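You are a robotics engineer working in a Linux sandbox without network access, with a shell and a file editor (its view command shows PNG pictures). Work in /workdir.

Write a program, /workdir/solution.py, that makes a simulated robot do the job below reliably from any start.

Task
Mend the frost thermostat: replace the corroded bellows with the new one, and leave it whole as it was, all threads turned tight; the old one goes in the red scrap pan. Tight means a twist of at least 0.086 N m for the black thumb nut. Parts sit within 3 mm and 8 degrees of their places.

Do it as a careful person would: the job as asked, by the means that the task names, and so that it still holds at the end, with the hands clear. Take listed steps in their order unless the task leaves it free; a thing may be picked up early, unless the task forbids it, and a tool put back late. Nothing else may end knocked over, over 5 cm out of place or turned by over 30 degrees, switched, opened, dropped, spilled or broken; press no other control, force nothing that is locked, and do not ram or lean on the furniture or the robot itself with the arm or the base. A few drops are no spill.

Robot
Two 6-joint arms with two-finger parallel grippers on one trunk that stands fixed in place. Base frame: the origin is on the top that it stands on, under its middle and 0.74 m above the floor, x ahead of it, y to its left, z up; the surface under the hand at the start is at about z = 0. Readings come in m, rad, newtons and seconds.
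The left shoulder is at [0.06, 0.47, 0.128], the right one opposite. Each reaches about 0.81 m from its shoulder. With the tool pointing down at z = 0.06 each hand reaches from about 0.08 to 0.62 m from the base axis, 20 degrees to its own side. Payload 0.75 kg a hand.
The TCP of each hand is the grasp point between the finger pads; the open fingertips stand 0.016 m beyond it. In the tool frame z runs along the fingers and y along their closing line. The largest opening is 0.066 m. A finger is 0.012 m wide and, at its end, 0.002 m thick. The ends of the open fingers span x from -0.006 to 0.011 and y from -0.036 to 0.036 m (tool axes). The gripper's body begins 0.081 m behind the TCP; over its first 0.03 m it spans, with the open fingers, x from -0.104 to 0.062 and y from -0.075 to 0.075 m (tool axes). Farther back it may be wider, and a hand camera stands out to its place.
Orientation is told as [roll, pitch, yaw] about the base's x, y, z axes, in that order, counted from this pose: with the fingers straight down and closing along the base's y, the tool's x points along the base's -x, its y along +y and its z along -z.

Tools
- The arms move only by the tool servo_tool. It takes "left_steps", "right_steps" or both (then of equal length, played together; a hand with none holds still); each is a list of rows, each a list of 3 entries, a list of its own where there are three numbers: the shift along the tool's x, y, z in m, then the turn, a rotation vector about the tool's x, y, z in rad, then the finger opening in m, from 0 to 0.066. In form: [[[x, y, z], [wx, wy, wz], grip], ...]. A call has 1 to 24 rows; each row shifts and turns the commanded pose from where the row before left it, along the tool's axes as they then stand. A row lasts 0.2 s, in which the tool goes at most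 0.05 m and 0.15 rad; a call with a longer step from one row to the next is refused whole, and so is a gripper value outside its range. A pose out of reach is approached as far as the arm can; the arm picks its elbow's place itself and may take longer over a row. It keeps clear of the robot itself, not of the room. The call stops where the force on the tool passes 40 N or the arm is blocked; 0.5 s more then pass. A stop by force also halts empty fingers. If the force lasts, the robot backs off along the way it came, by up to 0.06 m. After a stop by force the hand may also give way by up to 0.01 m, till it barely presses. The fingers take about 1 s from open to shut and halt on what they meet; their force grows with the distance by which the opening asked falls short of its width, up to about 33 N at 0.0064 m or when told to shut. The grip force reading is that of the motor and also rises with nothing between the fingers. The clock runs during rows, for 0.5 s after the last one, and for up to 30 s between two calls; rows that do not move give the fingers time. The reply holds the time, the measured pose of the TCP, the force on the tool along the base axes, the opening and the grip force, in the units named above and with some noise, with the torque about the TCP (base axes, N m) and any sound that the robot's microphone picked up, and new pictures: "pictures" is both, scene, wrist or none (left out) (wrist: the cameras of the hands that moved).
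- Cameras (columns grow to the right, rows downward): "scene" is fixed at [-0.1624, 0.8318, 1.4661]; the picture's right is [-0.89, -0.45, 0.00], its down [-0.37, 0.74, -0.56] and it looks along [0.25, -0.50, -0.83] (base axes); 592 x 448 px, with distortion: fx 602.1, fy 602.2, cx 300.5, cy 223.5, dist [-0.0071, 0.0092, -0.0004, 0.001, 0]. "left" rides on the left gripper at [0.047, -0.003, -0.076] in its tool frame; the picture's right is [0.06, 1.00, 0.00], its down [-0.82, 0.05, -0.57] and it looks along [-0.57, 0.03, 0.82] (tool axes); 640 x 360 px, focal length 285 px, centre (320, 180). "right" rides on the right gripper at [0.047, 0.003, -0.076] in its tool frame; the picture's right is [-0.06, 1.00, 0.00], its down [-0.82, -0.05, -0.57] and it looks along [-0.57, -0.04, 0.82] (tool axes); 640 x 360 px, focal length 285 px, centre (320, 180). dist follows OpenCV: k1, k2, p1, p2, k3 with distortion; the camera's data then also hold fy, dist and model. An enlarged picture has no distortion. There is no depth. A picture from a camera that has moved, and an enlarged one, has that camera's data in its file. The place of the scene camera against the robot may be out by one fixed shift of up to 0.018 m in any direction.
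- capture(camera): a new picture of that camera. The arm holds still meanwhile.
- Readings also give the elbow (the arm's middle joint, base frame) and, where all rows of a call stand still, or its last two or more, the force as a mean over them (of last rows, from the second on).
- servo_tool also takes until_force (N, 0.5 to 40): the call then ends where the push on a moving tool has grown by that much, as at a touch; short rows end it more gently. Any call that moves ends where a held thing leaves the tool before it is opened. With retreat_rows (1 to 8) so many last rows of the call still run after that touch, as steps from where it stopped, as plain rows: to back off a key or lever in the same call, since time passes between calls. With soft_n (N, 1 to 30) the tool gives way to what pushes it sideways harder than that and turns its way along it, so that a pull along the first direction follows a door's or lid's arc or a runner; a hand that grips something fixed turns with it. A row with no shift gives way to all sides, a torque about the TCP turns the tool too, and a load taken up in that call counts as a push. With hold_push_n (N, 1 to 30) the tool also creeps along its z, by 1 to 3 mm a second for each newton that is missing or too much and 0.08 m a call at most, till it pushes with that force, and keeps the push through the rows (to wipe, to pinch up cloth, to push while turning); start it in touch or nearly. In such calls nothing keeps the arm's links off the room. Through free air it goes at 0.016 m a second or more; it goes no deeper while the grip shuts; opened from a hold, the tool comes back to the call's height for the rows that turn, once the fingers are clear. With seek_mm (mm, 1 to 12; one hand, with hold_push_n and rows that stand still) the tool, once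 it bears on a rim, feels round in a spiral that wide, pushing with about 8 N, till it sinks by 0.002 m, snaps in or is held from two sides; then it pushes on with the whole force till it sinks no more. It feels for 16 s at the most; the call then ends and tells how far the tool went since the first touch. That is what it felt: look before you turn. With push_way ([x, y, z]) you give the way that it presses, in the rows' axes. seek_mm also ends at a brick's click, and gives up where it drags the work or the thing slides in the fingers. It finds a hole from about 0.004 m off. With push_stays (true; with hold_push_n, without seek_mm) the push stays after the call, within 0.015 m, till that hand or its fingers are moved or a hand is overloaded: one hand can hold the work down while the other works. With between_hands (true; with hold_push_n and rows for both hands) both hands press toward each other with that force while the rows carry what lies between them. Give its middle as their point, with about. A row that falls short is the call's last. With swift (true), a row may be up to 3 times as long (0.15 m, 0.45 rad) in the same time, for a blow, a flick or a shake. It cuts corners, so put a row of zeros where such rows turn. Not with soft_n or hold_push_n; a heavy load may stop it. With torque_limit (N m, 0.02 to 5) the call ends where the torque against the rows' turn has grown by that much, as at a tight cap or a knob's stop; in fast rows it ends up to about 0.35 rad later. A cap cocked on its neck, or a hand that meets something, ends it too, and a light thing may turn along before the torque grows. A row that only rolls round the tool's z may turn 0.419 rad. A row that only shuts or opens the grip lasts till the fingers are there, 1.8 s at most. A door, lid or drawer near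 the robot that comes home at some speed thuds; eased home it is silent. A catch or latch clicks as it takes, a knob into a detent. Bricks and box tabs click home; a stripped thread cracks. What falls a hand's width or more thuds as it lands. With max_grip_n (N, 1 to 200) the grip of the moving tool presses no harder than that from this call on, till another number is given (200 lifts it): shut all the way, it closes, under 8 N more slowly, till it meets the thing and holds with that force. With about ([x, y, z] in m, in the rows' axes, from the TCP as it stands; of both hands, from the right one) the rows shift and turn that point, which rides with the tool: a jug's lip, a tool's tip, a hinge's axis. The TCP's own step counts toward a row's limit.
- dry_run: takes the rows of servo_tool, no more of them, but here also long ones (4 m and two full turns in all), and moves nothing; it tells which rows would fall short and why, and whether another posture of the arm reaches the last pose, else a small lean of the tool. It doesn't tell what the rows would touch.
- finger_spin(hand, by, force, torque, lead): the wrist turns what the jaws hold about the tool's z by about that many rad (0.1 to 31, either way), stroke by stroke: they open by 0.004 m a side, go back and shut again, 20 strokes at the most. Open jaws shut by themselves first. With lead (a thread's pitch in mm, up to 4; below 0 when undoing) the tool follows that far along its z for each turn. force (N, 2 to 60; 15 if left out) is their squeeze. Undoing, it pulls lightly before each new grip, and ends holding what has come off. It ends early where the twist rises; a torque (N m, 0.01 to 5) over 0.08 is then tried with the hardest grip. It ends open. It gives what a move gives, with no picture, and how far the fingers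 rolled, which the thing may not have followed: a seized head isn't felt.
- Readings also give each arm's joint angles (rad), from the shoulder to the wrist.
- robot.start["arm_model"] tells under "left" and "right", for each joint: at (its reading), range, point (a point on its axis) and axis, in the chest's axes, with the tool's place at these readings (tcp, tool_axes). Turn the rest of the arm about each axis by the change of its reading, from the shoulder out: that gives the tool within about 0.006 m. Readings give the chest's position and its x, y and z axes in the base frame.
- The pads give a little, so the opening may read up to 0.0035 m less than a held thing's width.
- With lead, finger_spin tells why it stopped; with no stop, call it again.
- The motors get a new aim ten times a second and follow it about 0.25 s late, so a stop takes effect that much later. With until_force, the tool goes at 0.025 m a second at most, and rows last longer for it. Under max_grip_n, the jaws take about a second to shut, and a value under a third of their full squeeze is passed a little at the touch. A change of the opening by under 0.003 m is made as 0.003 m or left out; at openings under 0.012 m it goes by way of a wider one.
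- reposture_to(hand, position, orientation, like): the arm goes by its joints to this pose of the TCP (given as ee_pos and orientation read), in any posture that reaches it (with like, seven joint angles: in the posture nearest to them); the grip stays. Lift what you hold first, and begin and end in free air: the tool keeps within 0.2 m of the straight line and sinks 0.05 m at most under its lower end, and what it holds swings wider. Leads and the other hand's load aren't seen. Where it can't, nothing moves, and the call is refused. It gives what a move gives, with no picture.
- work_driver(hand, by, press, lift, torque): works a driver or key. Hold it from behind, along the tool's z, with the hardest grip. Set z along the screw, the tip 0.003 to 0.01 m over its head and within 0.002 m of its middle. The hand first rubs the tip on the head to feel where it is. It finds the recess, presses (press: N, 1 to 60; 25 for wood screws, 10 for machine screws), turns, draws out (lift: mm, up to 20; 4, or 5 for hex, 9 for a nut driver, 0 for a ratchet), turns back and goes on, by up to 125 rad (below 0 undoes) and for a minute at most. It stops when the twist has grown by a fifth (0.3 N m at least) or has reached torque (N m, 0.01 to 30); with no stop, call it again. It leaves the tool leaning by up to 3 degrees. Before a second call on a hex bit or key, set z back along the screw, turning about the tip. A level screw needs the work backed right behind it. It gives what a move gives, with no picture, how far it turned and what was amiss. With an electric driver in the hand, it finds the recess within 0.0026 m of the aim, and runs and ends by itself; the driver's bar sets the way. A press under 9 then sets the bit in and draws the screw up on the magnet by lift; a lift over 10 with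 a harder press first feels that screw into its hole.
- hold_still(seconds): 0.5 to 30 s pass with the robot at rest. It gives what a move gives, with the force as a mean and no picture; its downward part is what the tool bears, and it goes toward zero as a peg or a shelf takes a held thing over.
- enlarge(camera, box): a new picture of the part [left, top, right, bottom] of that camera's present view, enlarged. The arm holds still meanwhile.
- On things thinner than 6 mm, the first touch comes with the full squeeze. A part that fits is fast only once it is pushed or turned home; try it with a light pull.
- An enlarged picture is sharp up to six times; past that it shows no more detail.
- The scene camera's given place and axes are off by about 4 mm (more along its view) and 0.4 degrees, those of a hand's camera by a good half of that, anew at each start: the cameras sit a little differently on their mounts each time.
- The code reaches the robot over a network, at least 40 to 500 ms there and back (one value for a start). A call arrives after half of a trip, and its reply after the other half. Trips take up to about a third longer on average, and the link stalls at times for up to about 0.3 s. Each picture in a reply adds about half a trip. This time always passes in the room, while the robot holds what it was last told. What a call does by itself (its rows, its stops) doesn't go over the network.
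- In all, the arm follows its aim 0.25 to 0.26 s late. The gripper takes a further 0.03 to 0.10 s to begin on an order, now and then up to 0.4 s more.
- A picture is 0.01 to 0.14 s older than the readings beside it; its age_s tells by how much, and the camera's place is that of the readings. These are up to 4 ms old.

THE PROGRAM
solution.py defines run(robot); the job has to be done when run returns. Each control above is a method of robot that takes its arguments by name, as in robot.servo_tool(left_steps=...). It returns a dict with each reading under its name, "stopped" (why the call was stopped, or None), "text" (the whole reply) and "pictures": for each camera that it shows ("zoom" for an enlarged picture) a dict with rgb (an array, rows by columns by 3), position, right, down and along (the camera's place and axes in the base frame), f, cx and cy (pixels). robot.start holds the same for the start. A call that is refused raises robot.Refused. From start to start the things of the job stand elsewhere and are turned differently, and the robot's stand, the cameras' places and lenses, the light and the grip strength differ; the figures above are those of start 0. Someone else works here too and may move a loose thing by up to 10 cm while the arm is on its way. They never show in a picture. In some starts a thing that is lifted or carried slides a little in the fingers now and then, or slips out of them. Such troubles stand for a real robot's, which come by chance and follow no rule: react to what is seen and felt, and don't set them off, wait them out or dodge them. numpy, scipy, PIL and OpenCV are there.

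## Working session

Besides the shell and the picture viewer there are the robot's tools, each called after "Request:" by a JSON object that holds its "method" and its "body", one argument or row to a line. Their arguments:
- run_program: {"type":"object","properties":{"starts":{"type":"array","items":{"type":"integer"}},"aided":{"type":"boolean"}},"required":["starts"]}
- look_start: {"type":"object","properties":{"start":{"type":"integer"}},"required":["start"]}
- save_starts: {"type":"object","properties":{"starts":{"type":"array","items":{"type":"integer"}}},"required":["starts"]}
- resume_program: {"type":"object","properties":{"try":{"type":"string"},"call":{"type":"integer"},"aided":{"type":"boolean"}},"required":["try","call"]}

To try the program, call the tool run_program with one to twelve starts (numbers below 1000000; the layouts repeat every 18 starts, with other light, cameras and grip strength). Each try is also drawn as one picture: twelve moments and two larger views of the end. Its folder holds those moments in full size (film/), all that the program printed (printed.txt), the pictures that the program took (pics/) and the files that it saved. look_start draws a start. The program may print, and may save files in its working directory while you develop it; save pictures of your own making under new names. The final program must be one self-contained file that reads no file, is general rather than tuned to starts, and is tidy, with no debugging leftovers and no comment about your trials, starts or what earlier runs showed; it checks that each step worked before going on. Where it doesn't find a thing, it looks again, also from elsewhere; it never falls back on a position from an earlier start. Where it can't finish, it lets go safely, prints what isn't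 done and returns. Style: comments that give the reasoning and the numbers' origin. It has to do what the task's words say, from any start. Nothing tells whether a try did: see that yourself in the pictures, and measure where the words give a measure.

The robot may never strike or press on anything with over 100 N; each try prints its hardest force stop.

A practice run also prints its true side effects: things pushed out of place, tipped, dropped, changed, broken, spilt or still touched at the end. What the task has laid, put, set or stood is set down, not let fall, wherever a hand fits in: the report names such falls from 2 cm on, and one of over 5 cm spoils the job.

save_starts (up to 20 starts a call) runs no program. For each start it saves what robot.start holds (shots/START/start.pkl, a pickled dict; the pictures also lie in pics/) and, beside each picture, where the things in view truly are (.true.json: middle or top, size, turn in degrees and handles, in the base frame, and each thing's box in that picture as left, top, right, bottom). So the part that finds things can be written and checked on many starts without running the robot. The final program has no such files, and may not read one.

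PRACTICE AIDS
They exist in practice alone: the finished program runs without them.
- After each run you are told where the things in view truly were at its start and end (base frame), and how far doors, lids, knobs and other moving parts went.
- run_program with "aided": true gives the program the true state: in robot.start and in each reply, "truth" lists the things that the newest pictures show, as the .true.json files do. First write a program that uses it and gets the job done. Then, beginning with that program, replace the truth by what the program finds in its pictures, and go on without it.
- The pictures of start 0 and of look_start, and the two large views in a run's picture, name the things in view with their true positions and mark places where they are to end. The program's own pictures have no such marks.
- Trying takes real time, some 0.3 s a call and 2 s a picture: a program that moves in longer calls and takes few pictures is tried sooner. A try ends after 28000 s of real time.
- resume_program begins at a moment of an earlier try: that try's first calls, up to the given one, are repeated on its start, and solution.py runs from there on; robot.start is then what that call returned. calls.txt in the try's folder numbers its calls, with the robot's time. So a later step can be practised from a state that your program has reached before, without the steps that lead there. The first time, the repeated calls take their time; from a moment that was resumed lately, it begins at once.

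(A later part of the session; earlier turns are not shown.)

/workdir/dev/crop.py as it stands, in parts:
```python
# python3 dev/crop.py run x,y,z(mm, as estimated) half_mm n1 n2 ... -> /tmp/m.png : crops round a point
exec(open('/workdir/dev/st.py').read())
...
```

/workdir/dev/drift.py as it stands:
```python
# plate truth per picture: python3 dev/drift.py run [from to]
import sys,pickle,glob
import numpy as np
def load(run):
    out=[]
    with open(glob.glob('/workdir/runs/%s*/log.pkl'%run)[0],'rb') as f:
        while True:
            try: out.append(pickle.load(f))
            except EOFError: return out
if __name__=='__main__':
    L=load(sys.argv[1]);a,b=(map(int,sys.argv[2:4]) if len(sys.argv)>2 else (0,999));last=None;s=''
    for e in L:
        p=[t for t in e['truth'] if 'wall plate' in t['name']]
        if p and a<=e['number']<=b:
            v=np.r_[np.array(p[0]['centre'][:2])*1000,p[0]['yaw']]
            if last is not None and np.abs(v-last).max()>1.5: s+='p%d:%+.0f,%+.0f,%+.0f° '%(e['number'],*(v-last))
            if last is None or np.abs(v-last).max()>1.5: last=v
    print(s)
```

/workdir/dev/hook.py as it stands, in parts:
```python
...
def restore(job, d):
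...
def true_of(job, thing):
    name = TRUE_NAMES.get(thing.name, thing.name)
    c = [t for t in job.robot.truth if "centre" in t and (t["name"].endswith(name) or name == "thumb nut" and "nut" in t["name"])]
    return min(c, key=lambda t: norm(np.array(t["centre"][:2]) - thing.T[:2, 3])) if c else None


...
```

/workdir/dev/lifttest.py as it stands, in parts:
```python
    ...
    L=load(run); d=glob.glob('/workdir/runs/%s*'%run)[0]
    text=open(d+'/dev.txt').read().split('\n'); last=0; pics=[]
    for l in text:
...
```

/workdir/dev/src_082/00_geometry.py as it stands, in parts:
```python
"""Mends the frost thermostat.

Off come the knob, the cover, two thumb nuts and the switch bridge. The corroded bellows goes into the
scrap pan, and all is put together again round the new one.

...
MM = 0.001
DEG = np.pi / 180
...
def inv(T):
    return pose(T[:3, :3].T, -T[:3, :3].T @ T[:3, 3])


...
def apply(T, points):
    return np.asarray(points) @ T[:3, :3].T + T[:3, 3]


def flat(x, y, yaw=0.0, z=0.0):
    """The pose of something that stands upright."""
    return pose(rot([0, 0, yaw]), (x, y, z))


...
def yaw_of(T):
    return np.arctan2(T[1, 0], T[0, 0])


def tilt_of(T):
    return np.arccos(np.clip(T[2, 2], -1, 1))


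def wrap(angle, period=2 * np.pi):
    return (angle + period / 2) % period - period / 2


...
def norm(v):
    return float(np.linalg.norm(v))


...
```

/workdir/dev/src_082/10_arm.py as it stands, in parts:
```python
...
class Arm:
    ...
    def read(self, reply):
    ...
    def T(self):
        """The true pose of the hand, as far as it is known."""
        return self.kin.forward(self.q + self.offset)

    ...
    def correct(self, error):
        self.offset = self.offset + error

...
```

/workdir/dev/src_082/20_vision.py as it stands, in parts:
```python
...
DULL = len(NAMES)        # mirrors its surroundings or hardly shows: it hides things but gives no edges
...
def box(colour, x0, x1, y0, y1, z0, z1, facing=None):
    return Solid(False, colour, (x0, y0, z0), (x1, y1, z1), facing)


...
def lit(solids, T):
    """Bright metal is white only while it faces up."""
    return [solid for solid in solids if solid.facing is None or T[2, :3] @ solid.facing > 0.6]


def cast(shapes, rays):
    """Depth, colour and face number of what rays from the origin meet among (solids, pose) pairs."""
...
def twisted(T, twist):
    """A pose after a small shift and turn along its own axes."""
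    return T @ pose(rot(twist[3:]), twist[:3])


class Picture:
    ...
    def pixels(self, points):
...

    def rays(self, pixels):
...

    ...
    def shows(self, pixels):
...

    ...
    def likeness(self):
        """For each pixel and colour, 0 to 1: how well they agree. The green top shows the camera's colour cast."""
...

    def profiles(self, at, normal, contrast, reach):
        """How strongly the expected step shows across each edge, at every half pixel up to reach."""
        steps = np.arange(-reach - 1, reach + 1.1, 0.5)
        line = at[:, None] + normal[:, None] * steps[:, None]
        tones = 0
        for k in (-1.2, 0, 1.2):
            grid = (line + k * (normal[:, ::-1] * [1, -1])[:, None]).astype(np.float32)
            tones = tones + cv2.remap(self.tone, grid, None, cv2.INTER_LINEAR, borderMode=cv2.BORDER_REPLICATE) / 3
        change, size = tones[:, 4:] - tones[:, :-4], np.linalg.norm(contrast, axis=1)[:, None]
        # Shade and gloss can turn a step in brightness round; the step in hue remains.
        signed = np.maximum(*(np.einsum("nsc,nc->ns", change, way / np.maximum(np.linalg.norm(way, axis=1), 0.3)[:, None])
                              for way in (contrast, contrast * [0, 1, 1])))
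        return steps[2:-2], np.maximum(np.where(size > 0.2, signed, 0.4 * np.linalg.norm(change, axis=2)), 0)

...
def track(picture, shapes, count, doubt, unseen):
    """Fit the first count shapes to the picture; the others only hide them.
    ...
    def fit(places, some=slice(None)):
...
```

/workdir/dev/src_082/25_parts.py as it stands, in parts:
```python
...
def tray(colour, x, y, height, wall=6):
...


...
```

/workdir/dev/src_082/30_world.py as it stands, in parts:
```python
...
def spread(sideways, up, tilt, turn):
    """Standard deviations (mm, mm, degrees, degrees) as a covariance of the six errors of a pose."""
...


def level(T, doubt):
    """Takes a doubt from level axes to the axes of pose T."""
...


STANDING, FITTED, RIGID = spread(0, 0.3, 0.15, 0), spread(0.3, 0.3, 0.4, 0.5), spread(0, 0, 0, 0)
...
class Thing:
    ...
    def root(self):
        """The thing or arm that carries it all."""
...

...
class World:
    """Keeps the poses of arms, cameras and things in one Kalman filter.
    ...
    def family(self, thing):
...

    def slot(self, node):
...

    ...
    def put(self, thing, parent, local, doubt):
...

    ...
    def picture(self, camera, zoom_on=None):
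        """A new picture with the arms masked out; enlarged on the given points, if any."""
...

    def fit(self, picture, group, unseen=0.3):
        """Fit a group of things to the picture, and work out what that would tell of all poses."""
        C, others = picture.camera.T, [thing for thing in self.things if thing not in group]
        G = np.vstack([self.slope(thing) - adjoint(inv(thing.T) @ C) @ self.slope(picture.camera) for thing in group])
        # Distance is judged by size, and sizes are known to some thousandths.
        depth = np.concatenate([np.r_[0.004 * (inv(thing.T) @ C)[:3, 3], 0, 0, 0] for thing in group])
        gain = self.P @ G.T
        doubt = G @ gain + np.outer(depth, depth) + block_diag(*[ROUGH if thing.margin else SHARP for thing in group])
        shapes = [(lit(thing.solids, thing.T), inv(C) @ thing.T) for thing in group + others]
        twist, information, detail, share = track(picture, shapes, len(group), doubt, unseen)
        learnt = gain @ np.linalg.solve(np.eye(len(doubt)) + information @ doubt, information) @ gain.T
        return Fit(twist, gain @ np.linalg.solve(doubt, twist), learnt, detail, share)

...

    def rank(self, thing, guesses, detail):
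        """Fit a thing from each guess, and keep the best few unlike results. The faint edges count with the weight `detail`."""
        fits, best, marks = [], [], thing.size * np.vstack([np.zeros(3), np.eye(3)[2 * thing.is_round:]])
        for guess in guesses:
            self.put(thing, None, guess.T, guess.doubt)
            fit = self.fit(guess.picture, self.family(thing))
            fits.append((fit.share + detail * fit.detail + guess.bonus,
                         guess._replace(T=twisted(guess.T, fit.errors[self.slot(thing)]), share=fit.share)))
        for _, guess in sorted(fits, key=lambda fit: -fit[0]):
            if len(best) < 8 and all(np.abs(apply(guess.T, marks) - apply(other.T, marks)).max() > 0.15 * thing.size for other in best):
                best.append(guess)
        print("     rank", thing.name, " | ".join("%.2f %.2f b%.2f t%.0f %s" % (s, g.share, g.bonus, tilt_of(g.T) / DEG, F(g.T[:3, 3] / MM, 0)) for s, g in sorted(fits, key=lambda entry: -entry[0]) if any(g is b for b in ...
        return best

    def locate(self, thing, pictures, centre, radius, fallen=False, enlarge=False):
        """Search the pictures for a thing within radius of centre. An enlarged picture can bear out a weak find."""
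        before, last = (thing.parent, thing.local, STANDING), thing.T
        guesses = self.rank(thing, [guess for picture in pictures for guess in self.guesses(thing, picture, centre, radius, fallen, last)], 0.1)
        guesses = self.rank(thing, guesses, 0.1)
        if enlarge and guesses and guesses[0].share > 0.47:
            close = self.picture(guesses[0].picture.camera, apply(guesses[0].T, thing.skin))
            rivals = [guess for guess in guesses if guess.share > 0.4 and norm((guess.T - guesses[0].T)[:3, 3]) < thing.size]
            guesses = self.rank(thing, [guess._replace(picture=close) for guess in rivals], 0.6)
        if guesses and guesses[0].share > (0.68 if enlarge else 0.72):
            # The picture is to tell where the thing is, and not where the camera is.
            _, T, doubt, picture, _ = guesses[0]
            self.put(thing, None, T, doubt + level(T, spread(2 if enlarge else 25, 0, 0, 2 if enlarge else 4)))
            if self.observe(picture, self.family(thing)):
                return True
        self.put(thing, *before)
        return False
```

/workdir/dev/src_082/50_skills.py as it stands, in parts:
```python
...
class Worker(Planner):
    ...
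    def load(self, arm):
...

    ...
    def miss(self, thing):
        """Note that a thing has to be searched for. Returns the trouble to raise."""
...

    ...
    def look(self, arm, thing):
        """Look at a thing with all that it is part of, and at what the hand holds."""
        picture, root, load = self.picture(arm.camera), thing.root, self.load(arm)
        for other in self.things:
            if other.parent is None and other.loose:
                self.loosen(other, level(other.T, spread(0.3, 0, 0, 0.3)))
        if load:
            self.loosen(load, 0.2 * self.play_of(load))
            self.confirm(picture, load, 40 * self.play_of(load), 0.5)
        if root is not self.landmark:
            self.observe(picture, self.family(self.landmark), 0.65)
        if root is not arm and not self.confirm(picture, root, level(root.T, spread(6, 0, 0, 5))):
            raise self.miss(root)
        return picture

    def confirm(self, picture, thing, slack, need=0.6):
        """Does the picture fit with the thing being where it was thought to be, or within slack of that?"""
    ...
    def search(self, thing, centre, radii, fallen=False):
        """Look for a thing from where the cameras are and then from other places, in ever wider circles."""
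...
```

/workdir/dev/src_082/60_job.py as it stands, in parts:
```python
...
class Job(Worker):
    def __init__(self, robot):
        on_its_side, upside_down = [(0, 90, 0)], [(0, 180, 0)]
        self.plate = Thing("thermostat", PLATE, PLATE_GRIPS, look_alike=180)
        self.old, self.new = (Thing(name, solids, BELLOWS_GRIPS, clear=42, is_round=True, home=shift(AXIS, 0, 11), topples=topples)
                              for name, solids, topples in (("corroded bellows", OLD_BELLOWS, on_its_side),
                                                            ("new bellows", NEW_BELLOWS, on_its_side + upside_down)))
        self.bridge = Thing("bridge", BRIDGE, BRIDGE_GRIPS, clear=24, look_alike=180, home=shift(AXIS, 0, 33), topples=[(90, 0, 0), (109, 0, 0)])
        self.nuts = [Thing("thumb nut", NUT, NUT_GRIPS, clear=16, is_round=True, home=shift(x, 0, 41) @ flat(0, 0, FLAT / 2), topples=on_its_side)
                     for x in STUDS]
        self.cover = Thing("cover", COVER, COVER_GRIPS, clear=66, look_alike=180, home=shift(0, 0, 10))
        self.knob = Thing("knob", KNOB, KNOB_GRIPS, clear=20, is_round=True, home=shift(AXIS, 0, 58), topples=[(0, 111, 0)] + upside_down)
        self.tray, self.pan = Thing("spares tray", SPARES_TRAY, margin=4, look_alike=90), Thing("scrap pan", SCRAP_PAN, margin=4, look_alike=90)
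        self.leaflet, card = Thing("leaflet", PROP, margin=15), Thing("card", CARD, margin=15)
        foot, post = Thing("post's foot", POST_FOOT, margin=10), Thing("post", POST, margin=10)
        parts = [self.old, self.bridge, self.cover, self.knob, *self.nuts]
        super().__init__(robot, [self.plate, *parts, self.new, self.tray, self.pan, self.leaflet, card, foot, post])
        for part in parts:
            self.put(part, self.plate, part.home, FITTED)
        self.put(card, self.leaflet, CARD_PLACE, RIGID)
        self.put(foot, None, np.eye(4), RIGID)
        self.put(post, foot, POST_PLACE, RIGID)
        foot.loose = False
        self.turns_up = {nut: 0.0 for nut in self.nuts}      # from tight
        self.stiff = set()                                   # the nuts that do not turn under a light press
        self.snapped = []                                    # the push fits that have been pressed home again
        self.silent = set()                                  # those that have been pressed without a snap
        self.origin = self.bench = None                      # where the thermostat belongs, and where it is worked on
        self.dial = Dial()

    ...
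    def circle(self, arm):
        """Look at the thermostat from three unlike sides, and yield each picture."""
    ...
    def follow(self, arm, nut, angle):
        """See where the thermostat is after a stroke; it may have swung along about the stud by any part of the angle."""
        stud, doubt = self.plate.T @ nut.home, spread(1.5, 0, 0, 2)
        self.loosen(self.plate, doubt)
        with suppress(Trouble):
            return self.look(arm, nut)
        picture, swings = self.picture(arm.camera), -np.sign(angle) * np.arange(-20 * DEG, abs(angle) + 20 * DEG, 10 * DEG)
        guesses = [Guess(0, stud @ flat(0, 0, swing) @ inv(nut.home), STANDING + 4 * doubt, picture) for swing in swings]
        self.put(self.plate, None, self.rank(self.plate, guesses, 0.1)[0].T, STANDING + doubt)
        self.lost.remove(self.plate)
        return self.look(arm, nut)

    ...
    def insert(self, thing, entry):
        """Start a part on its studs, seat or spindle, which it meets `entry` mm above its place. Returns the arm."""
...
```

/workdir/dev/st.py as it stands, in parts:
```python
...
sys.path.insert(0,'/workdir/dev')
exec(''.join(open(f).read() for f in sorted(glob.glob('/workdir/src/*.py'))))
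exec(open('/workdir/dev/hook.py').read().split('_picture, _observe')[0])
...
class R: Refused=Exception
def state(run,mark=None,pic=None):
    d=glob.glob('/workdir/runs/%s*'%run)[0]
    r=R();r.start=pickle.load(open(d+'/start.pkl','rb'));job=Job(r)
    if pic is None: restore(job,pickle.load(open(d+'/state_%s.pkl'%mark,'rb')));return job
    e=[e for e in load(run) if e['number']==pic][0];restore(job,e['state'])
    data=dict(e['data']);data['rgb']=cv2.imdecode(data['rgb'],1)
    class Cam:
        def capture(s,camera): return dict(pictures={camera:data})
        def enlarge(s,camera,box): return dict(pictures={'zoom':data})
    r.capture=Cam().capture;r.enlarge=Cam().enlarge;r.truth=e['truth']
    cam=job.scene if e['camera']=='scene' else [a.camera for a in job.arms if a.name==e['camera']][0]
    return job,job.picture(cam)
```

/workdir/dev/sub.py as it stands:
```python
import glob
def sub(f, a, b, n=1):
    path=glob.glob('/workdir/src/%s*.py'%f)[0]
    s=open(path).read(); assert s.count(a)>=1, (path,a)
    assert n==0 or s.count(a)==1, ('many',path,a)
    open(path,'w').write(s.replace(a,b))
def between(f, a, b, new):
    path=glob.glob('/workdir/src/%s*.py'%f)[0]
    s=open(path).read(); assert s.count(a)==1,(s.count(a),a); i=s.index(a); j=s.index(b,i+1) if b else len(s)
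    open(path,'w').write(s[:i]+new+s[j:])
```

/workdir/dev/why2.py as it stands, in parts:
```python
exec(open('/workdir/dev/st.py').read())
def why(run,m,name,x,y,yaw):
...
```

```bash
cd /workdir; cat > dev/col1.py <<'EOF'
# final-round hypotheses of every logged search, with colour agreement and truth
exec(open('/workdir/dev/st.py').read())
import re,os,builtins
print=lambda *a,**k:None
def filled(self,picture,thing):
    C=inv(picture.camera.T); fam=self.family(thing)
    at=picture.pixels(apply(C@thing.T,thing.skin))
    px=np.stack(np.meshgrid(*np.linspace(at.min(0),at.max(0),24).T),-1).reshape(-1,2)
    shapes=[(lit(t.solids,t.T),C@t.T) for t in fam+[t for t in self.things if t not in fam]]
    depth,colour,face=cast(shapes,picture.rays(px))
    own=(face>=0)&(face//400<len(fam))&(colour!=DULL)
    on=own&picture.shows(px)
    u,v=px[on].astype(int).T
    return picture.likeness[colour[on],v,u].sum()/(on.sum()+1), on.sum()/(own.sum()+1)
out=[]
def rank(self,thing,guesses,detail):
    r=_rank(self,thing,guesses,detail)
    if detail>0.5:
        rows=[]
        for g in guesses:
            self.put(thing,None,g.T,g.doubt); f=self.fit(g.picture,self.family(thing))
            self.put(thing,None,twisted(g.T,f.errors[self.slot(thing)]),g.doubt)
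            c,vis=filled(self,g.picture,thing)
            rows.append(dict(share=f.share,detail=f.detail,bonus=g.bonus,col=c,vis=vis,tilt=tilt_of(thing.T)/DEG,centre=apply(thing.T,(thing.skin.min(0)+thing.skin.max(0))/2)))
        self.rows=rows
    return r
_rank=World.rank;World.rank=rank
for d in sys.argv[2:]:
    run=os.path.basename(d)
    try: L={e['number']:e for e in load(run)}; text=open(d+'/dev.txt').read()
    except Exception: continue
    for n,e in L.items():
        if not e['zoom'] or n-1 not in L or not e['truth']: continue
        m=re.search(r'rank ([a-z ]+) \d[^\n]*\n  p%d c'%n,text)
        if not m: continue
        name=m.group(1)
        if name in('thermostat','scrap pan','spares tray'): continue
        try:
            r=R();r.start=pickle.load(open(d+'/start.pkl','rb'));job=Job(r);restore(job,L[n-1]['state'])
        except Exception as x: builtins.print('skip',run,n,x);continue
        def data(e): dd=dict(e['data']);dd['rgb']=cv2.imdecode(dd['rgb'],1);return dd
        r.capture=lambda camera:dict(pictures={camera:data(L[n-1])});r.enlarge=lambda camera,box:dict(pictures={'zoom':data(e)});r.truth=e['truth']
        cam=job.scene if e['camera']=='scene' else [a.camera for a in job.arms if a.name==e['camera']][0]
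        c=[t for t in job.all_things if t.name==name]; thing=([t for t in c if t in job.lost]+c)[0]
        if thing.local is None: continue
        job.rows=None
        job.locate(thing,[job.picture(cam)],thing.T[:2,3],0.14,True,True)
        t=true_of(job,thing)
        if job.rows and t: out.append(dict(run=run,n=n,name=name,rows=job.rows,truth=t))
    pickle.dump(out,open(sys.argv[1],'wb'))
builtins.print(len(out))
EOF
export OMP_NUM_THREADS=1
(timeout 560 python3 dev/col1.py /tmp/c1.pkl runs/082_* runs/079_* runs/070_* runs/06[0-2]_* 2>&1 | tail -5) & (timeout 560 python3 dev/col1.py /tmp/c2.pkl runs/07[1-7]_* runs/06[3-9]_* 2>&1 | tail -5); wait
```

```text
60
122
```

```bash
cd /workdir; cat > dev/col2.py <<'EOF'
import pickle,numpy as np,sys
C=pickle.load(open('/tmp/c1.pkl','rb'))+pickle.load(open('/tmp/c2.pkl','rb'))
def ok(c,r):
    t=c['truth'];tt=t.get('tilt') or 0; e=np.linalg.norm(r['centre'][:2]-t['centre'][:2])
    dt=abs(r['tilt']-tt)
    if c['name']=='thumb nut': dt=min(dt,abs(180-r['tilt']-tt))
    return dt<25 and e<0.016
print(C[0]['truth'])
for w in (0,.2,.4,.6,1,1.5):
    good=0;bad=[];none=0
    for c in C:
        if not any(ok(c,r) for r in c['rows']): none+=1;continue
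        b=max(c['rows'],key=lambda r:r['share']+.6*r['detail']+r['bonus']+w*r['col'])
        if ok(c,b): good+=1
        else: bad.append('%s:%d:%s'%(c['run'][:3]+c['run'][9:],c['n'],c['name'][-7:]))
    print(w,good,len(bad),none,bad)
for c in C:
    b=max(c['rows'],key=lambda r:r['share']+.6*r['detail']+r['bonus'])
    if not ok(c,b): print(c['run'],c['n'],c['name'],'true tilt',c['truth'].get('tilt'),' | '.join('%s t%.0f s%.2f d%.2f b%.2f c%.2f v%.2f'%('*' if ok(c,r) else '',r['tilt'],r['share'],r['detail'],r['bonus'],r['col'],r['vis']) for r in c['rows'][:4]))
EOF
python3 dev/col2.py
```

```text
{'name': 'new bellows', 'centre': [0.192, 0.195, 0.015], 'size': [0.038, 0.038, 0.021], 'yaw': -116.0, 'tilt': 0, 'foot_top_z': [0.004, 0.025]}
0 164 9 9 ['082620:160:knob', '082626:147:knob', '079504:116:umb nut', '073414:9:knob', '073414:16:knob', '073414:31:knob', '073414:108:knob', '073414:151:knob', '074414:36:knob']
0.2 166 7 9 ['082620:160:knob', '079504:116:umb nut', '073414:9:knob', '073414:16:knob', '073414:31:knob', '073414:108:knob', '073414:151:knob']
0.4 168 5 9 ['079504:116:umb nut', '073414:9:knob', '073414:16:knob', '073414:108:knob', '073414:151:knob']
0.6 170 3 9 ['079504:116:umb nut', '073414:108:knob', '073414:151:knob']
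1 170 3 9 ['079504:116:umb nut', '073414:108:knob', '073414:151:knob']
1.5 170 3 9 ['079504:116:umb nut', '073414:108:knob', '073414:151:knob']
082_start620 160 knob true tilt 0 * t0 s0.96 d0.55 b0.10 c0.91 v0.97 |  t180 s0.94 d0.70 b0.11 c0.67 v0.93 |  t111 s0.34 d0.52 b0.06 c0.64 v0.93 |  t111 s0.26 d0.69 b0.06 c0.62 v0.88
082_start626 147 knob true tilt 0 * t0 s0.92 d0.48 b0.07 c0.91 v0.49 |  t111 s0.91 d0.59 b0.05 c0.66 v0.31 |  t111 s0.85 d0.59 b0.05 c0.67 v0.31 |  t111 s0.91 d0.58 b0.06 c0.63 v0.31
079_start504 87 thumb nut true tilt 90  t117 s0.80 d0.23 b0.10 c0.44 v1.00
079_start504 112 thumb nut true tilt 139  t0 s0.96 d0.60 b0.10 c0.69 v1.00 |  t90 s0.76 d0.15 b0.08 c0.68 v1.00 |  t90 s0.79 d0.09 b0.08 c0.70 v1.00 |  t90 s0.75 d0.13 b0.08 c0.69 v1.00
079_start504 116 thumb nut true tilt 90  t116 s0.96 d0.19 b0.10 c0.34 v1.00 | * t90 s0.38 d0.11 b0.05 c0.27 v1.00 | * t90 s0.48 d0.16 b0.05 c0.25 v0.99 | * t90 s0.32 d0.19 b0.05 c0.28 v1.00
079_start509 110 thumb nut true tilt 139  t0 s0.90 d0.65 b0.10 c0.49 v1.00 |  t90 s0.64 d0.18 b0.08 c0.50 v1.00 |  t90 s0.61 d0.14 b0.08 c0.50 v1.00 |  t90 s0.62 d0.15 b0.08 c0.49 v1.00
079_start510 106 thumb nut true tilt 138  t0 s0.90 d0.45 b0.15 c0.79 v1.00 |  t90 s0.67 d0.08 b0.13 c0.85 v1.00 |  t90 s0.61 d0.08 b0.13 c0.85 v1.00 |  t90 s0.50 d0.15 b0.12 c0.83 v1.00
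060_start122 10 thumb nut true tilt 0  t90 s0.51 d0.14 b0.14 c0.67 v1.00 |  t0 s0.88 d0.51 b0.15 c0.65 v1.00 |  t90 s0.51 d0.14 b0.12 c0.66 v1.00 |  t90 s0.57 d0.11 b0.10 c0.61 v1.00
061_start122 19 bridge true tilt 30  t90 s0.79 d0.09 b0.05 c0.76 v0.34 |  t75 s0.67 d0.08 b-0.06 c0.78 v0.28 |  t84 s0.14 d0.09 b-0.10 c0.79 v0.20 |  t112 s0.14 d0.70 b-0.05 c0.86 v0.36
061_start122 63 new bellows true tilt 0  t0 s0.87 d0.43 b0.09 c0.90 v1.00 |  t90 s0.26 d0.20 b0.12 c0.89 v1.00 |  t90 s0.44 d0.15 b0.14 c0.90 v1.00 |  t0 s0.87 d0.46 b0.12 c0.84 v1.00
073_start414 9 knob true tilt 0 * t0 s0.97 d0.46 b0.13 c0.94 v1.00 |  t180 s0.96 d0.70 b0.11 c0.68 v1.00 |  t111 s0.70 d0.25 b0.07 c0.68 v1.00 |  t111 s0.70 d0.26 b0.07 c0.69 v1.00
073_start414 16 knob true tilt 0 * t0 s0.97 d0.53 b0.15 c0.94 v1.00 |  t180 s0.97 d0.70 b0.14 c0.78 v1.00 |  t111 s0.29 d0.54 b0.12 c0.74 v1.00 |  t111 s0.41 d0.29 b0.12 c0.79 v1.00
073_start414 31 knob true tilt 0 * t0 s0.97 d0.48 b0.12 c0.94 v1.00 |  t180 s0.97 d0.63 b0.11 c0.68 v1.00 |  t111 s0.63 d0.30 b0.07 c0.67 v1.00 |  t111 s0.59 d0.30 b0.07 c0.66 v1.00
073_start414 108 knob true tilt 180  t154 s0.95 d0.00 b-0.03 c0.85 v1.00 | * t175 s0.95 d0.00 b-0.03 c0.85 v1.00 |  t152 s0.96 d0.59 b-0.04 c0.86 v1.00 | * t161 s0.94 d0.00 b-0.03 c0.86 v1.00
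073_start414 151 knob true tilt 180  t152 s0.96 d0.62 b-0.03 c0.86 v1.00 | * t168 s0.93 d0.00 b-0.02 c0.86 v1.00 | * t180 s0.87 d0.00 b0.10 c0.86 v1.00 |  t153 s0.96 d0.33 b-0.03 c0.86 v1.00
074_start414 36 knob true tilt 0 * t0 s0.96 d0.58 b0.10 c0.87 v0.85 |  t180 s0.90 d0.73 b0.08 c0.67 v0.81 |  t111 s0.95 d0.44 b0.06 c0.64 v0.79 |  t111 s0.43 d0.66 b0.07 c0.61 v0.74
077_start410 49 thumb nut true tilt 90  t0 s0.92 d0.29 b0.07 c0.70 v1.00 |  t0 s0.91 d0.28 b0.10 c0.71 v1.00
077_start410 63 thumb nut true tilt 90  t0 s0.91 d0.25 b0.10 c0.75 v1.00
```

```bash
cd /workdir; cat > /tmp/ed.py <<'EOF'
import sys; sys.path.insert(0,'/workdir/dev')
from sub import *
sub('20','''    def profiles(self, at, normal, contrast, reach):''','''    def filled(self, shapes, count, skin):
        """How well the colours agree inside the first count shapes, which lie about the points of this skin on the first."""
        at = self.pixels(apply(shapes[0][1], skin))
        grid = np.stack(np.meshgrid(*np.linspace(at.min(0), at.max(0), 24).T), -1).reshape(-1, 2)
        _, colour, face = cast(shapes, self.rays(grid))
        inside = (face >= 0) & (face // 4 < 100 * count) & (colour != DULL) & self.shows(grid)
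        u, v = grid[inside].astype(int).T
        return self.likeness[colour[inside], v, u].sum() / (inside.sum() + 1)

    def profiles(self, at, normal, contrast, reach):''')
sub('30','''    def fit(self, picture, group, unseen=0.3):
        """Fit a group of things to the picture, and work out what that would tell of all poses."""
        C, others = picture.camera.T, [thing for thing in self.things if thing not in group]
''','''    def shapes(self, camera, group):
        """All things in a camera's axes, those of the group first."""
        things = group + [thing for thing in self.things if thing not in group]
        return [(lit(thing.solids, thing.T), inv(camera.T) @ thing.T) for thing in things]

    def fit(self, picture, group, unseen=0.3):
        """Fit a group of things to the picture, and work out what that would tell of all poses."""
        C = picture.camera.T
''')
sub('30','''        shapes = [(lit(thing.solids, thing.T), inv(C) @ thing.T) for thing in group + others]
        twist, information, detail, share = track(picture, shapes, len(group), doubt, unseen)
''','''        twist, information, detail, share = track(picture, self.shapes(picture.camera, group), len(group), doubt, unseen)
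''')
sub('30','''    def rank(self, thing, guesses, detail):
        """Fit a thing from each guess, and keep the best few unlike results. The faint edges count with the weight `detail`."""
        fits, best, marks = [], [], thing.size * np.vstack([np.zeros(3), np.eye(3)[2 * thing.is_round:]])
        for guess in guesses:
            self.put(thing, None, guess.T, guess.doubt)
            fit = self.fit(guess.picture, self.family(thing))
            fits.append((fit.share + detail * fit.detail + guess.bonus,
                         guess._replace(T=twisted(guess.T, fit.errors[self.slot(thing)]), share=fit.share)))
''','''    def rank(self, thing, guesses, close=False):
        """Fit a thing from each guess, and keep the best few unlike results."""
        fits, best, marks = [], [], thing.size * np.vstack([np.zeros(3), np.eye(3)[2 * thing.is_round:]])
        family = self.family(thing)
        for guess in guesses:
            self.put(thing, None, guess.T, guess.doubt)
            fit = self.fit(guess.picture, family)
            thing.correct(fit.errors[self.slot(thing)])
            # A part's outline can be the same either way up. In a close picture its faint edges and its colours tell which.
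            colours = guess.picture.filled(self.shapes(guess.picture.camera, family), len(family), thing.skin) if close else 0
            score = fit.share + guess.bonus + (0.6 if close else 0.1) * fit.detail + 0.8 * colours
            fits.append((score, guess._replace(T=thing.T, share=fit.share)))
''')
sub('30','''self.guesses(thing, picture, centre, radius, fallen, last)], 0.1)
        guesses = self.rank(thing, guesses, 0.1)''','''self.guesses(thing, picture, centre, radius, fallen, last)])
        guesses = self.rank(thing, guesses)''')
sub('30','''for guess in rivals], 0.6)''','''for guess in rivals], close=True)''')
sub('60','''self.rank(self.plate, guesses, 0.1)''','''self.rank(self.plate, guesses)''')
sub('50','''        if root is not arm and not self.confirm(picture, root, level(root.T, spread(6, 0, 0, 5))):
            raise self.miss(root)
''','''        if root is not arm and not self.confirm(picture, root, level(root.T, spread(6, 0, 0, 5))):
            # Behind a load so little may show that one dim corner spoils the fit. After two tries, part of a match will do.
            if not (load and self.tries > 1 and self.fit(picture, self.family(root), unseen=0.8).share > 0.3):
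                raise self.miss(root)
''')
EOF
python3 /tmp/ed.py; grep -n "rank(" src/*.py dev/hook.py dev/kin*.py | cut -c1-150
cat > dev/col3.py <<'EOF'
# re-run every logged search with the present code; compare with truth
exec(open('/workdir/dev/st.py').read())
import re,os,builtins
print=lambda *a,**k:None
good=bad=0
for d in sys.argv[1:]:
    run=os.path.basename(d)
    try: L={e['number']:e for e in load(run)}; text=open(d+'/dev.txt').read()
    except Exception: continue
    for n,e in L.items():
        if not e['zoom'] or n-1 not in L or not e['truth']: continue
        m=re.search(r'rank ([a-z ]+) \d[^\n]*\n  p%d c'%n,text)
        if not m: continue
        name=m.group(1)
        r=R();r.start=pickle.load(open(d+'/start.pkl','rb'));job=Job(r);restore(job,L[n-1]['state'])
        def data(e): dd=dict(e['data']);dd['rgb']=cv2.imdecode(dd['rgb'],1);return dd
        r.capture=lambda camera:dict(pictures={camera:data(L[n-1])});r.enlarge=lambda camera,box:dict(pictures={'zoom':data(e)});r.truth=e['truth']
        cam=job.scene if e['camera']=='scene' else [a.camera for a in job.arms if a.name==e['camera']][0]
        c=[t for t in job.all_things if t.name==name]; thing=([t for t in c if t in job.lost]+c)[0]
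        fallen=thing.local is not None
        if not fallen:
            if thing is not job.new: continue
            ok=job.locate(thing,[job.picture(cam)],job.tray.T[:2,3],0.08,False,True)
        else: ok=job.locate(thing,[job.picture(cam)],thing.T[:2,3],0.14,True,True)
        t=true_of(job,thing) if ok else None
        if not ok: builtins.print(run,n,name,'not found');continue
        if not t: continue
        err=norm(apply(thing.T,(thing.skin.min(0)+thing.skin.max(0))/2)[:2]-t['centre'][:2])/MM; tl_=tilt_of(thing.T)/DEG; dt=abs(tl_-(t.get('tilt') or 0))
        if name=='thumb nut': dt=min(dt,abs(180-tl_-t['tilt']))
        dy=abs(wrap(yaw_of(thing.T)-t['yaw']*DEG))/DEG if name in('thermostat','cover') else 0
        if err>16 or dt>25 or dy>10: bad+=1;builtins.print(run,n,name,'err %.0f tilt %.0f/%s yaw %.0f'%(err,tl_,t.get('tilt'),dy))
        else: good+=1
builtins.print(good,bad)
EOF
export OMP_NUM_THREADS=1
(timeout 570 python3 dev/col3.py runs/082_* runs/079_* runs/070_* runs/06[0-3]_* 2>&1 | tail -25) & (timeout 570 python3 dev/col3.py runs/07[1-7]_* runs/06[4-9]_* 2>&1 | tail -25); wait
```

```text
src/30_world.py:254:    def rank(self, thing, guesses, close=False):
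src/30_world.py:275:        guesses = self.rank(thing, [guess for picture in pictures for guess in self.guesses(thing, picture, centre, radius, fallen
src/30_world.py:276:        guesses = self.rank(thing, guesses)
src/30_world.py:280:            guesses = self.rank(thing, [guess._replace(picture=close) for guess in rivals], close=True)
src/60_job.py:329:        self.put(self.plate, None, self.rank(self.plate, guesses)[0].T, STANDING + doubt)
079_start504 87 thumb nut err 6 tilt 117/90 yaw 0
079_start504 112 thumb nut err 11 tilt 0/139 yaw 0
079_start504 116 thumb nut err 3 tilt 116/90 yaw 0
079_start509 110 thumb nut err 6 tilt 0/139 yaw 0
079_start510 106 thumb nut err 5 tilt 0/138 yaw 0
070_start415 81 scrap pan not found
070_start418 89 thumb nut not found
070_start418 147 thumb nut not found
070_start418 153 thumb nut not found
060_start122 10 thumb nut err 70 tilt 0/0 yaw 0
060_start122 79 new bellows not found
061_start122 19 bridge err 9 tilt 90/30 yaw 0
061_start122 63 new bellows err 111 tilt 180/0 yaw 0
125 8
073_start414 108 knob err 3 tilt 152/180 yaw 0
073_start414 151 knob err 1 tilt 151/180 yaw 0
074_start414 48 thermostat not found
077_start410 49 thumb nut err 5 tilt 0/90 yaw 0
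077_start410 63 thumb nut err 4 tilt 0/90 yaw 0
064_start307 84 scrap pan not found
064_start307 86 scrap pan not found
064_start307 91 scrap pan err 22 tilt 0/0 yaw 0
064_start307 93 scrap pan not found
064_start309 38 thermostat err 48 tilt 0/0 yaw 88
138 6
```

```bash
cd /workdir; export OMP_NUM_THREADS=1; sed 's#/workdir/src/\*.py#/workdir/dev/src_082/*.py#' dev/st.py > /tmp/st_old.py; sed 's#/workdir/dev/st.py#/tmp/st_old.py#' dev/col3.py > /tmp/col3_old.py; (timeout 570 python3 /tmp/col3_old.py runs/070_start41[58] runs/060_* 2>&1 | tail) & (timeout 570 python3 /tmp/col3_old.py runs/064_start30[79] runs/074_* | tail); wait; cat dev/r1.py; cat dev/mk.sh; cat dev/clean.sh
```

```text
064_start307 84 scrap pan not found
064_start307 86 scrap pan not found
064_start307 91 scrap pan not found
064_start307 93 scrap pan not found
064_start309 38 thermostat err 48 tilt 0/0 yaw 88
074_start414 36 knob err 12 tilt 180/0 yaw 0
074_start414 48 thermostat not found
17 2
070_start418 89 thumb nut not found
070_start418 147 thumb nut not found
070_start418 153 thumb nut not found
060_start122 10 thumb nut err 70 tilt 0/0 yaw 0
060_start122 79 new bellows not found
14 1
def extra(job):
    job.robot.capture(camera="scene"); tl(job)
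# usage: sh dev/mk.sh [extra file]   (dev build with hooks)
cd /workdir; cat src/*.py dev/hook.py $1 > solution.py; python3 -m py_compile solution.py
cd /workdir; cat src/*.py | grep -v "# DEV" > solution.py; python3 -m py_compile solution.py && python3 -m pyflakes solution.py 2>/dev/null; grep -n "traceback\| F(\|print(" solution.py; wc solution.py
```

```bash
cd /workdir; sed -n 20,45p src/25_parts.py; cat > /tmp/pan.py <<'EOF'
exec(open('/workdir/dev/st.py').read())
run=sys.argv[1];ims=[]
for n in map(int,sys.argv[2:]):
    job,p=state(run,pic=n); t=true_of(job,job.pan)
    if t: job.put(job.pan,None,flat(*t['centre'][:2],t['yaw']*DEG),STANDING+spread(6,0,0,3))
    p.last=None
    f=job.fit(p,[job.pan]); print(n,t and t['size'],f.share,f.twist[:3]/MM,f.twist[3:]/DEG)
    im=cv2.resize(p.rgb,None,fx=1.2,fy=1.2)[...,::-1].copy()
    if p.last:
        at=np.vstack([x[1] for x in p.last[0]])
        for a,w in zip(at,p.last[2]): cv2.circle(im,tuple(int(v) for v in ((a+.5)*1.2-.5)*16),16,(255,255,0) if w>.45 else (0,255,255),-1,cv2.LINE_AA,4)
    ims.append(cv2.resize(im,(768,432)))
ims+=[0*ims[0]]*(len(ims)%2)
cv2.imwrite('/tmp/m.png',np.vstack([np.hstack(ims[i:i+2]) for i in range(0,len(ims),2)]))
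EOF
python3 /tmp/pan.py 082_start625 75 77 78 79 81 84
```

```text
OLD_BELLOWS = [disc("rust", 19, 6, 19.1), disc(None, 8, 0, 6)]
COVER = [box("white", -61.8, 61.8, -27.9, 27.9, 0, 47), disc("black", 4.5, 47, 47.05, AXIS)]
KNOB = [disc("grey", 21.3, 0, 2.2, blur=1), disc("grey", 15.3, 2.2, 18.5, blur=0.4), disc("white", 12, 18.5, 19)]
TRAY_FLOOR = 4


def tray(colour, x, y, height, wall=6):
    return [box(colour, -x, x, -y, y, 0, TRAY_FLOOR), box(colour, -x, x, -y, wall - y, 0, height),
            box(colour, -x, x, y - wall, y, 0, height), box(colour, -x, wall - x, -y, y, 0, height),
            box(colour, x - wall, x, -y, y, 0, height)]


SPARES_TRAY, SCRAP_PAN = tray("green", 65, 55, 24), tray("red", 70, 60, 30)
# The leaflet is an A3 card that leans back on a prop; its origin is under the card's middle.
CARD, CARD_PLACE = [box("printed", -210, 210, 0, 2, 0, 297)], pose(rot([-26.5 * DEG, 0, 0]), (0, -66 * MM, 0))
PROP = [box(None, -210, 210, 20, 130, 0, 150)]
# The robot's own middle post, which leans back from a round foot at the origin.
POST_FOOT = [disc(None, 46, 0, 45), disc(None, 42, 45, 75), disc(None, 32, 75, 115)]
POST, POST_PLACE = [disc(None, 23, 0, 650)], pose(rot([0, -17.5 * DEG, 0]), (0, 0, 0.08))
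75 [0.14, 0.12, 0.03] 0.92 1.4,1.8,9.3 -2.6,0.3,0.1
77 [0.14, 0.12, 0.03] 0.92 1.2,2.1,9.1 -1.8,0.3,0.0
78 [0.14, 0.12, 0.03] 0.78 3.2,-2.3,0.5 -0.11,-0.75,0.04
79 [0.14, 0.12, 0.03] 0.78 3.2,-2.0,-0.2 -0.26,-0.74,0.01
81 [0.14, 0.12, 0.03] 0.63 -5.1,5.9,5.2 -1.2,0.2,-1.5
84 [0.14, 0.12, 0.03] 0.75 0.6,1.7,2.3 0.16,0.01,0.25
```

View /tmp/m.png

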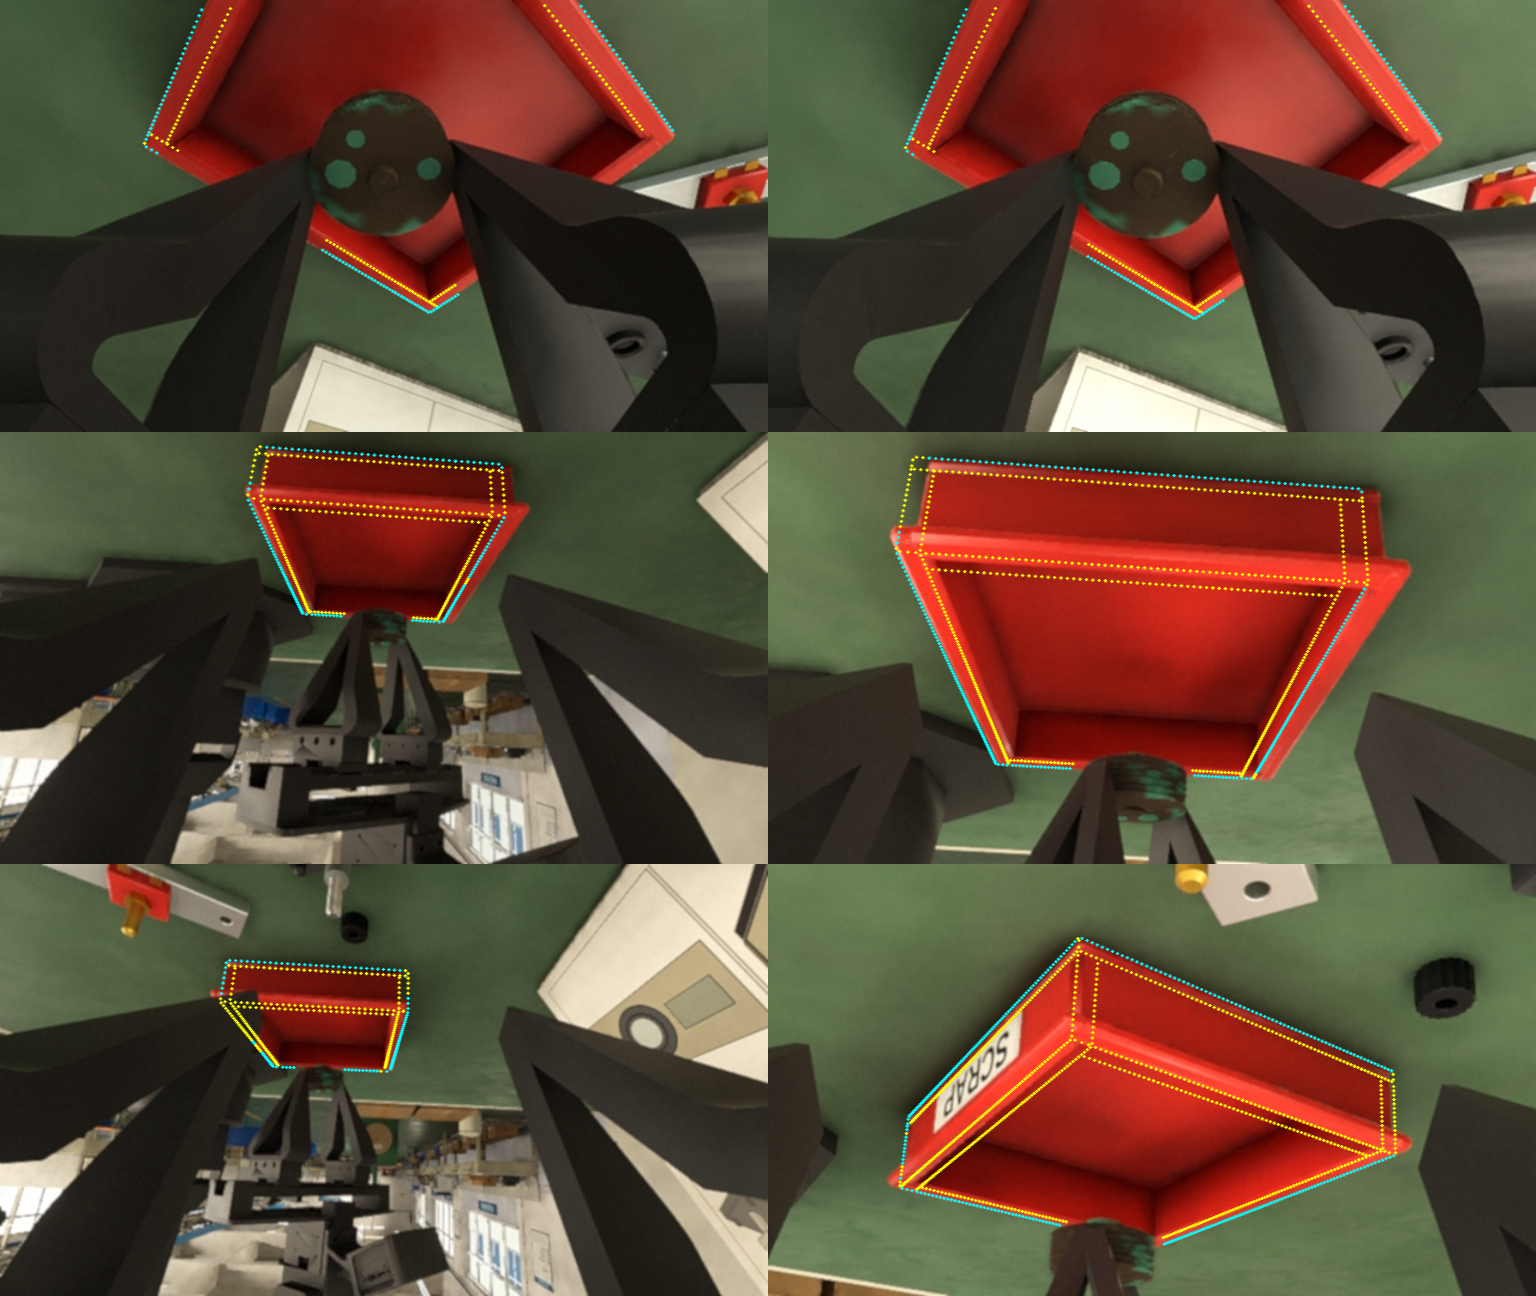

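```bash
cd /workdir; cat > dev/pan1.py <<'EOF'
exec(open('/workdir/dev/st.py').read())
import os,builtins,itertools
which=sys.argv[1]
cases=[]
for d in sorted(glob.glob('/workdir/runs/082_*')):
    run=os.path.basename(d); L=load(run); k=0
    r=R();r.start=pickle.load(open(d+'/start.pkl','rb'))
    for e in L[12::3]:
        if e['camera']=='scene' or k>=4: continue
        job=Job(r);restore(job,e['state']);r.truth=e['truth'];thing=getattr(job,which);t=true_of(job,thing)
        if not t: continue
        dd=dict(e['data']);dd['rgb']=cv2.imdecode(dd['rgb'],1)
        r.capture=lambda camera:dict(pictures={camera:dd})
        cam=[a.camera for a in job.arms if a.name==e['camera']][0]
        tp=true_of(job,job.plate); off=job.plate.T[:2,3]-tp['centre'][:2] if tp and job.cover.parent is not job.plate else 0
        job.put(thing,None,flat(*(np.array(t['centre'][:2])+off),t['yaw']*DEG),STANDING+spread(3,0,0,1))
        p=job.picture(cam)
        at=p.pixels(apply(inv(cam.T)@thing.T,thing.skin))
        if p.shows(at).mean()<.7 or norm(cam.T[:3,3]-thing.T[:3,3])>.36: continue
        cases.append((job,thing,p));k+=1
builtins.print(len(cases),t and t['size'])
ROUGH=spread(1,1,.5,.5)
def tray2(colour,x,y,height,wall,lip,thick,up=0):
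    def ring(x0,y0,x1,y1,z0,z1):
        return [box(colour,-x1,x1,-y1,-y0,z0,z1),box(colour,-x1,x1,y0,y1,z0,z1),box(colour,-x1,-x0,-y1,y1,z0,z1),box(colour,x0,x1,-y1,y1,z0,z1)]
    return [box(colour,-x,x,-y,y,0,4)]+ring(x-wall,y-wall,x,y,0,height-thick)+ring(x-wall,y-wall,x+lip,y+lip,height-thick,height+up)
base=dict(pan=('red',70,60,30),tray=('green',65,55,24))[which]
def score(P):
    s=[]
    for job,thing,p in cases:
        thing.solids=tray2(base[0],base[1]+P[4],base[2]+P[4],base[3],*P[:4]); s.append(job.fit(p,[thing]).share)
    return np.mean(s),np.percentile(s,15)
P=[4,5,3,0,0]
builtins.print('old',score([6,0,3,0,0]))
for rnd in range(2):
  for i,vals in ((1,(0,2,3,4,5,6,7)),(2,(2,3,4,6)),(3,(-1.5,0,1,2)),(4,(-2,-1,0,1)),(0,(2,4,6))):
    r=[(score(P[:i]+[v]+P[i+1:]),v) for v in vals]; P[i]=max(r)[1]
    builtins.print(i,' '.join('%s:%.3f/%.2f'%(v,*s) for s,v in r),flush=True)
builtins.print(P)
EOF
export OMP_NUM_THREADS=1; (timeout 570 python3 dev/pan1.py pan > /tmp/pa.txt 2>&1 &) ; timeout 570 python3 dev/pan1.py tray; sleep 5; cat /tmp/pa.txt
```

```text
6 [0.13, 0.11, 0.024]
old (np.float64(0.8344835887380319), np.float64(0.7780526026905042))
1 0:0.838/0.77 2:0.858/0.80 3:0.883/0.83 4:0.902/0.88 5:0.898/0.87 6:0.864/0.76 7:0.804/0.69
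2 2:0.899/0.88 3:0.902/0.88 4:0.891/0.86 6:0.891/0.86
3 -1.5:0.877/0.78 0:0.902/0.88 1:0.897/0.86 2:0.897/0.88
4 -2:0.743/0.69 -1:0.882/0.83 0:0.902/0.88 1:0.898/0.88
0 2:0.893/0.87 4:0.902/0.88 6:0.897/0.87
1 0:0.838/0.77 2:0.858/0.80 3:0.883/0.83 4:0.902/0.88 5:0.898/0.87 6:0.864/0.76 7:0.804/0.69
2 2:0.899/0.88 3:0.902/0.88 4:0.891/0.86 6:0.891/0.86
3 -1.5:0.877/0.78 0:0.902/0.88 1:0.897/0.86 2:0.897/0.88
4 -2:0.743/0.69 -1:0.882/0.83 0:0.902/0.88 1:0.898/0.88
0 2:0.893/0.87 4:0.902/0.88 6:0.897/0.87
[4, 4, 3, 0, 0]
5 [0.14, 0.12, 0.03]
old (np.float64(0.43518216217790817), np.float64(0.23137477369048634))
1 0:0.402/0.25 2:0.555/0.28 3:0.582/0.33 4:0.654/0.36 5:0.656/0.37 6:0.588/0.37 7:0.508/0.32
2 2:0.643/0.35 3:0.656/0.37 4:0.662/0.38 6:0.649/0.36
3 -1.5:0.673/0.38 0:0.662/0.38 1:0.582/0.36 2:0.564/0.35
4 -2:0.630/0.35 -1:0.669/0.38 0:0.673/0.38 1:0.665/0.39
0 2:0.543/0.26 4:0.673/0.38 6:0.661/0.36
1 0:0.388/0.25 2:0.493/0.29 3:0.594/0.35 4:0.637/0.37 5:0.673/0.38 6:0.652/0.38 7:0.507/0.32
2 2:0.661/0.36 3:0.668/0.38 4:0.673/0.38 6:0.662/0.38
3 -1.5:0.673/0.38 0:0.662/0.38 1:0.582/0.36 2:0.564/0.35
4 -2:0.630/0.35 -1:0.669/0.38 0:0.673/0.38 1:0.665/0.39
0 2:0.543/0.26 4:0.673/0.38 6:0.661/0.36
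[4, 5, 4, -1.5, 0]
```

```bash
cd /workdir; sed -i 's/mean()<.7 or norm(cam.T\[:3,3\]-thing.T\[:3,3\])>.36/mean()<.5 or norm(cam.T[:3,3]-thing.T[:3,3])>.45/; s/L\[12::3\]/L[10::2]/; s/for rnd in range(2)/for rnd in range(1)/; s/P=\[4,5,3,0,0\]/P=[4,4.5,3,0,0]/; s/(0,2,3,4,5,6,7)/(3,4,4.5,5,6)/; s/ROUGH=spread(1,1,.5,.5)/ROUGH=spread(2,2,.7,.7)/' dev/pan1.py; export OMP_NUM_THREADS=1; (timeout 570 python3 dev/pan1.py pan > /tmp/pa.txt 2>&1 &) ; timeout 570 python3 dev/pan1.py tray; sleep 15; cat /tmp/pa.txt
```

```text
30 [0.13, 0.11, 0.024]
old (np.float64(0.8164309575066713), np.float64(0.6663462818482081))
1 3:0.868/0.75 4:0.884/0.78 4.5:0.886/0.76 5:0.862/0.74 6:0.852/0.73
2 2:0.881/0.76 3:0.886/0.76 4:0.888/0.77 6:0.872/0.79
3 -1.5:0.890/0.77 0:0.888/0.77 1:0.882/0.76 2:0.840/0.73
4 -2:0.838/0.70 -1:0.866/0.72 0:0.890/0.77 1:0.886/0.78
0 2:0.891/0.76 4:0.890/0.77 6:0.844/0.70
[2, 4.5, 4, -1.5, 0]
16 [0.14, 0.12, 0.03]
old (np.float64(0.6439488133826525), np.float64(0.3721232445276733))
1 3:0.755/0.61 4:0.736/0.41 4.5:0.712/0.33 5:0.696/0.32 6:0.686/0.37
2 2:0.685/0.32 3:0.755/0.61 4:0.755/0.60 6:0.720/0.43
3 -1.5:0.722/0.42 0:0.755/0.60 1:0.710/0.42 2:0.731/0.53
4 -2:0.712/0.45 -1:0.750/0.60 0:0.755/0.60 1:0.748/0.60
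0 2:0.752/0.61 4:0.755/0.60 6:0.743/0.61
[4, 3, 4, 0, 0]
```

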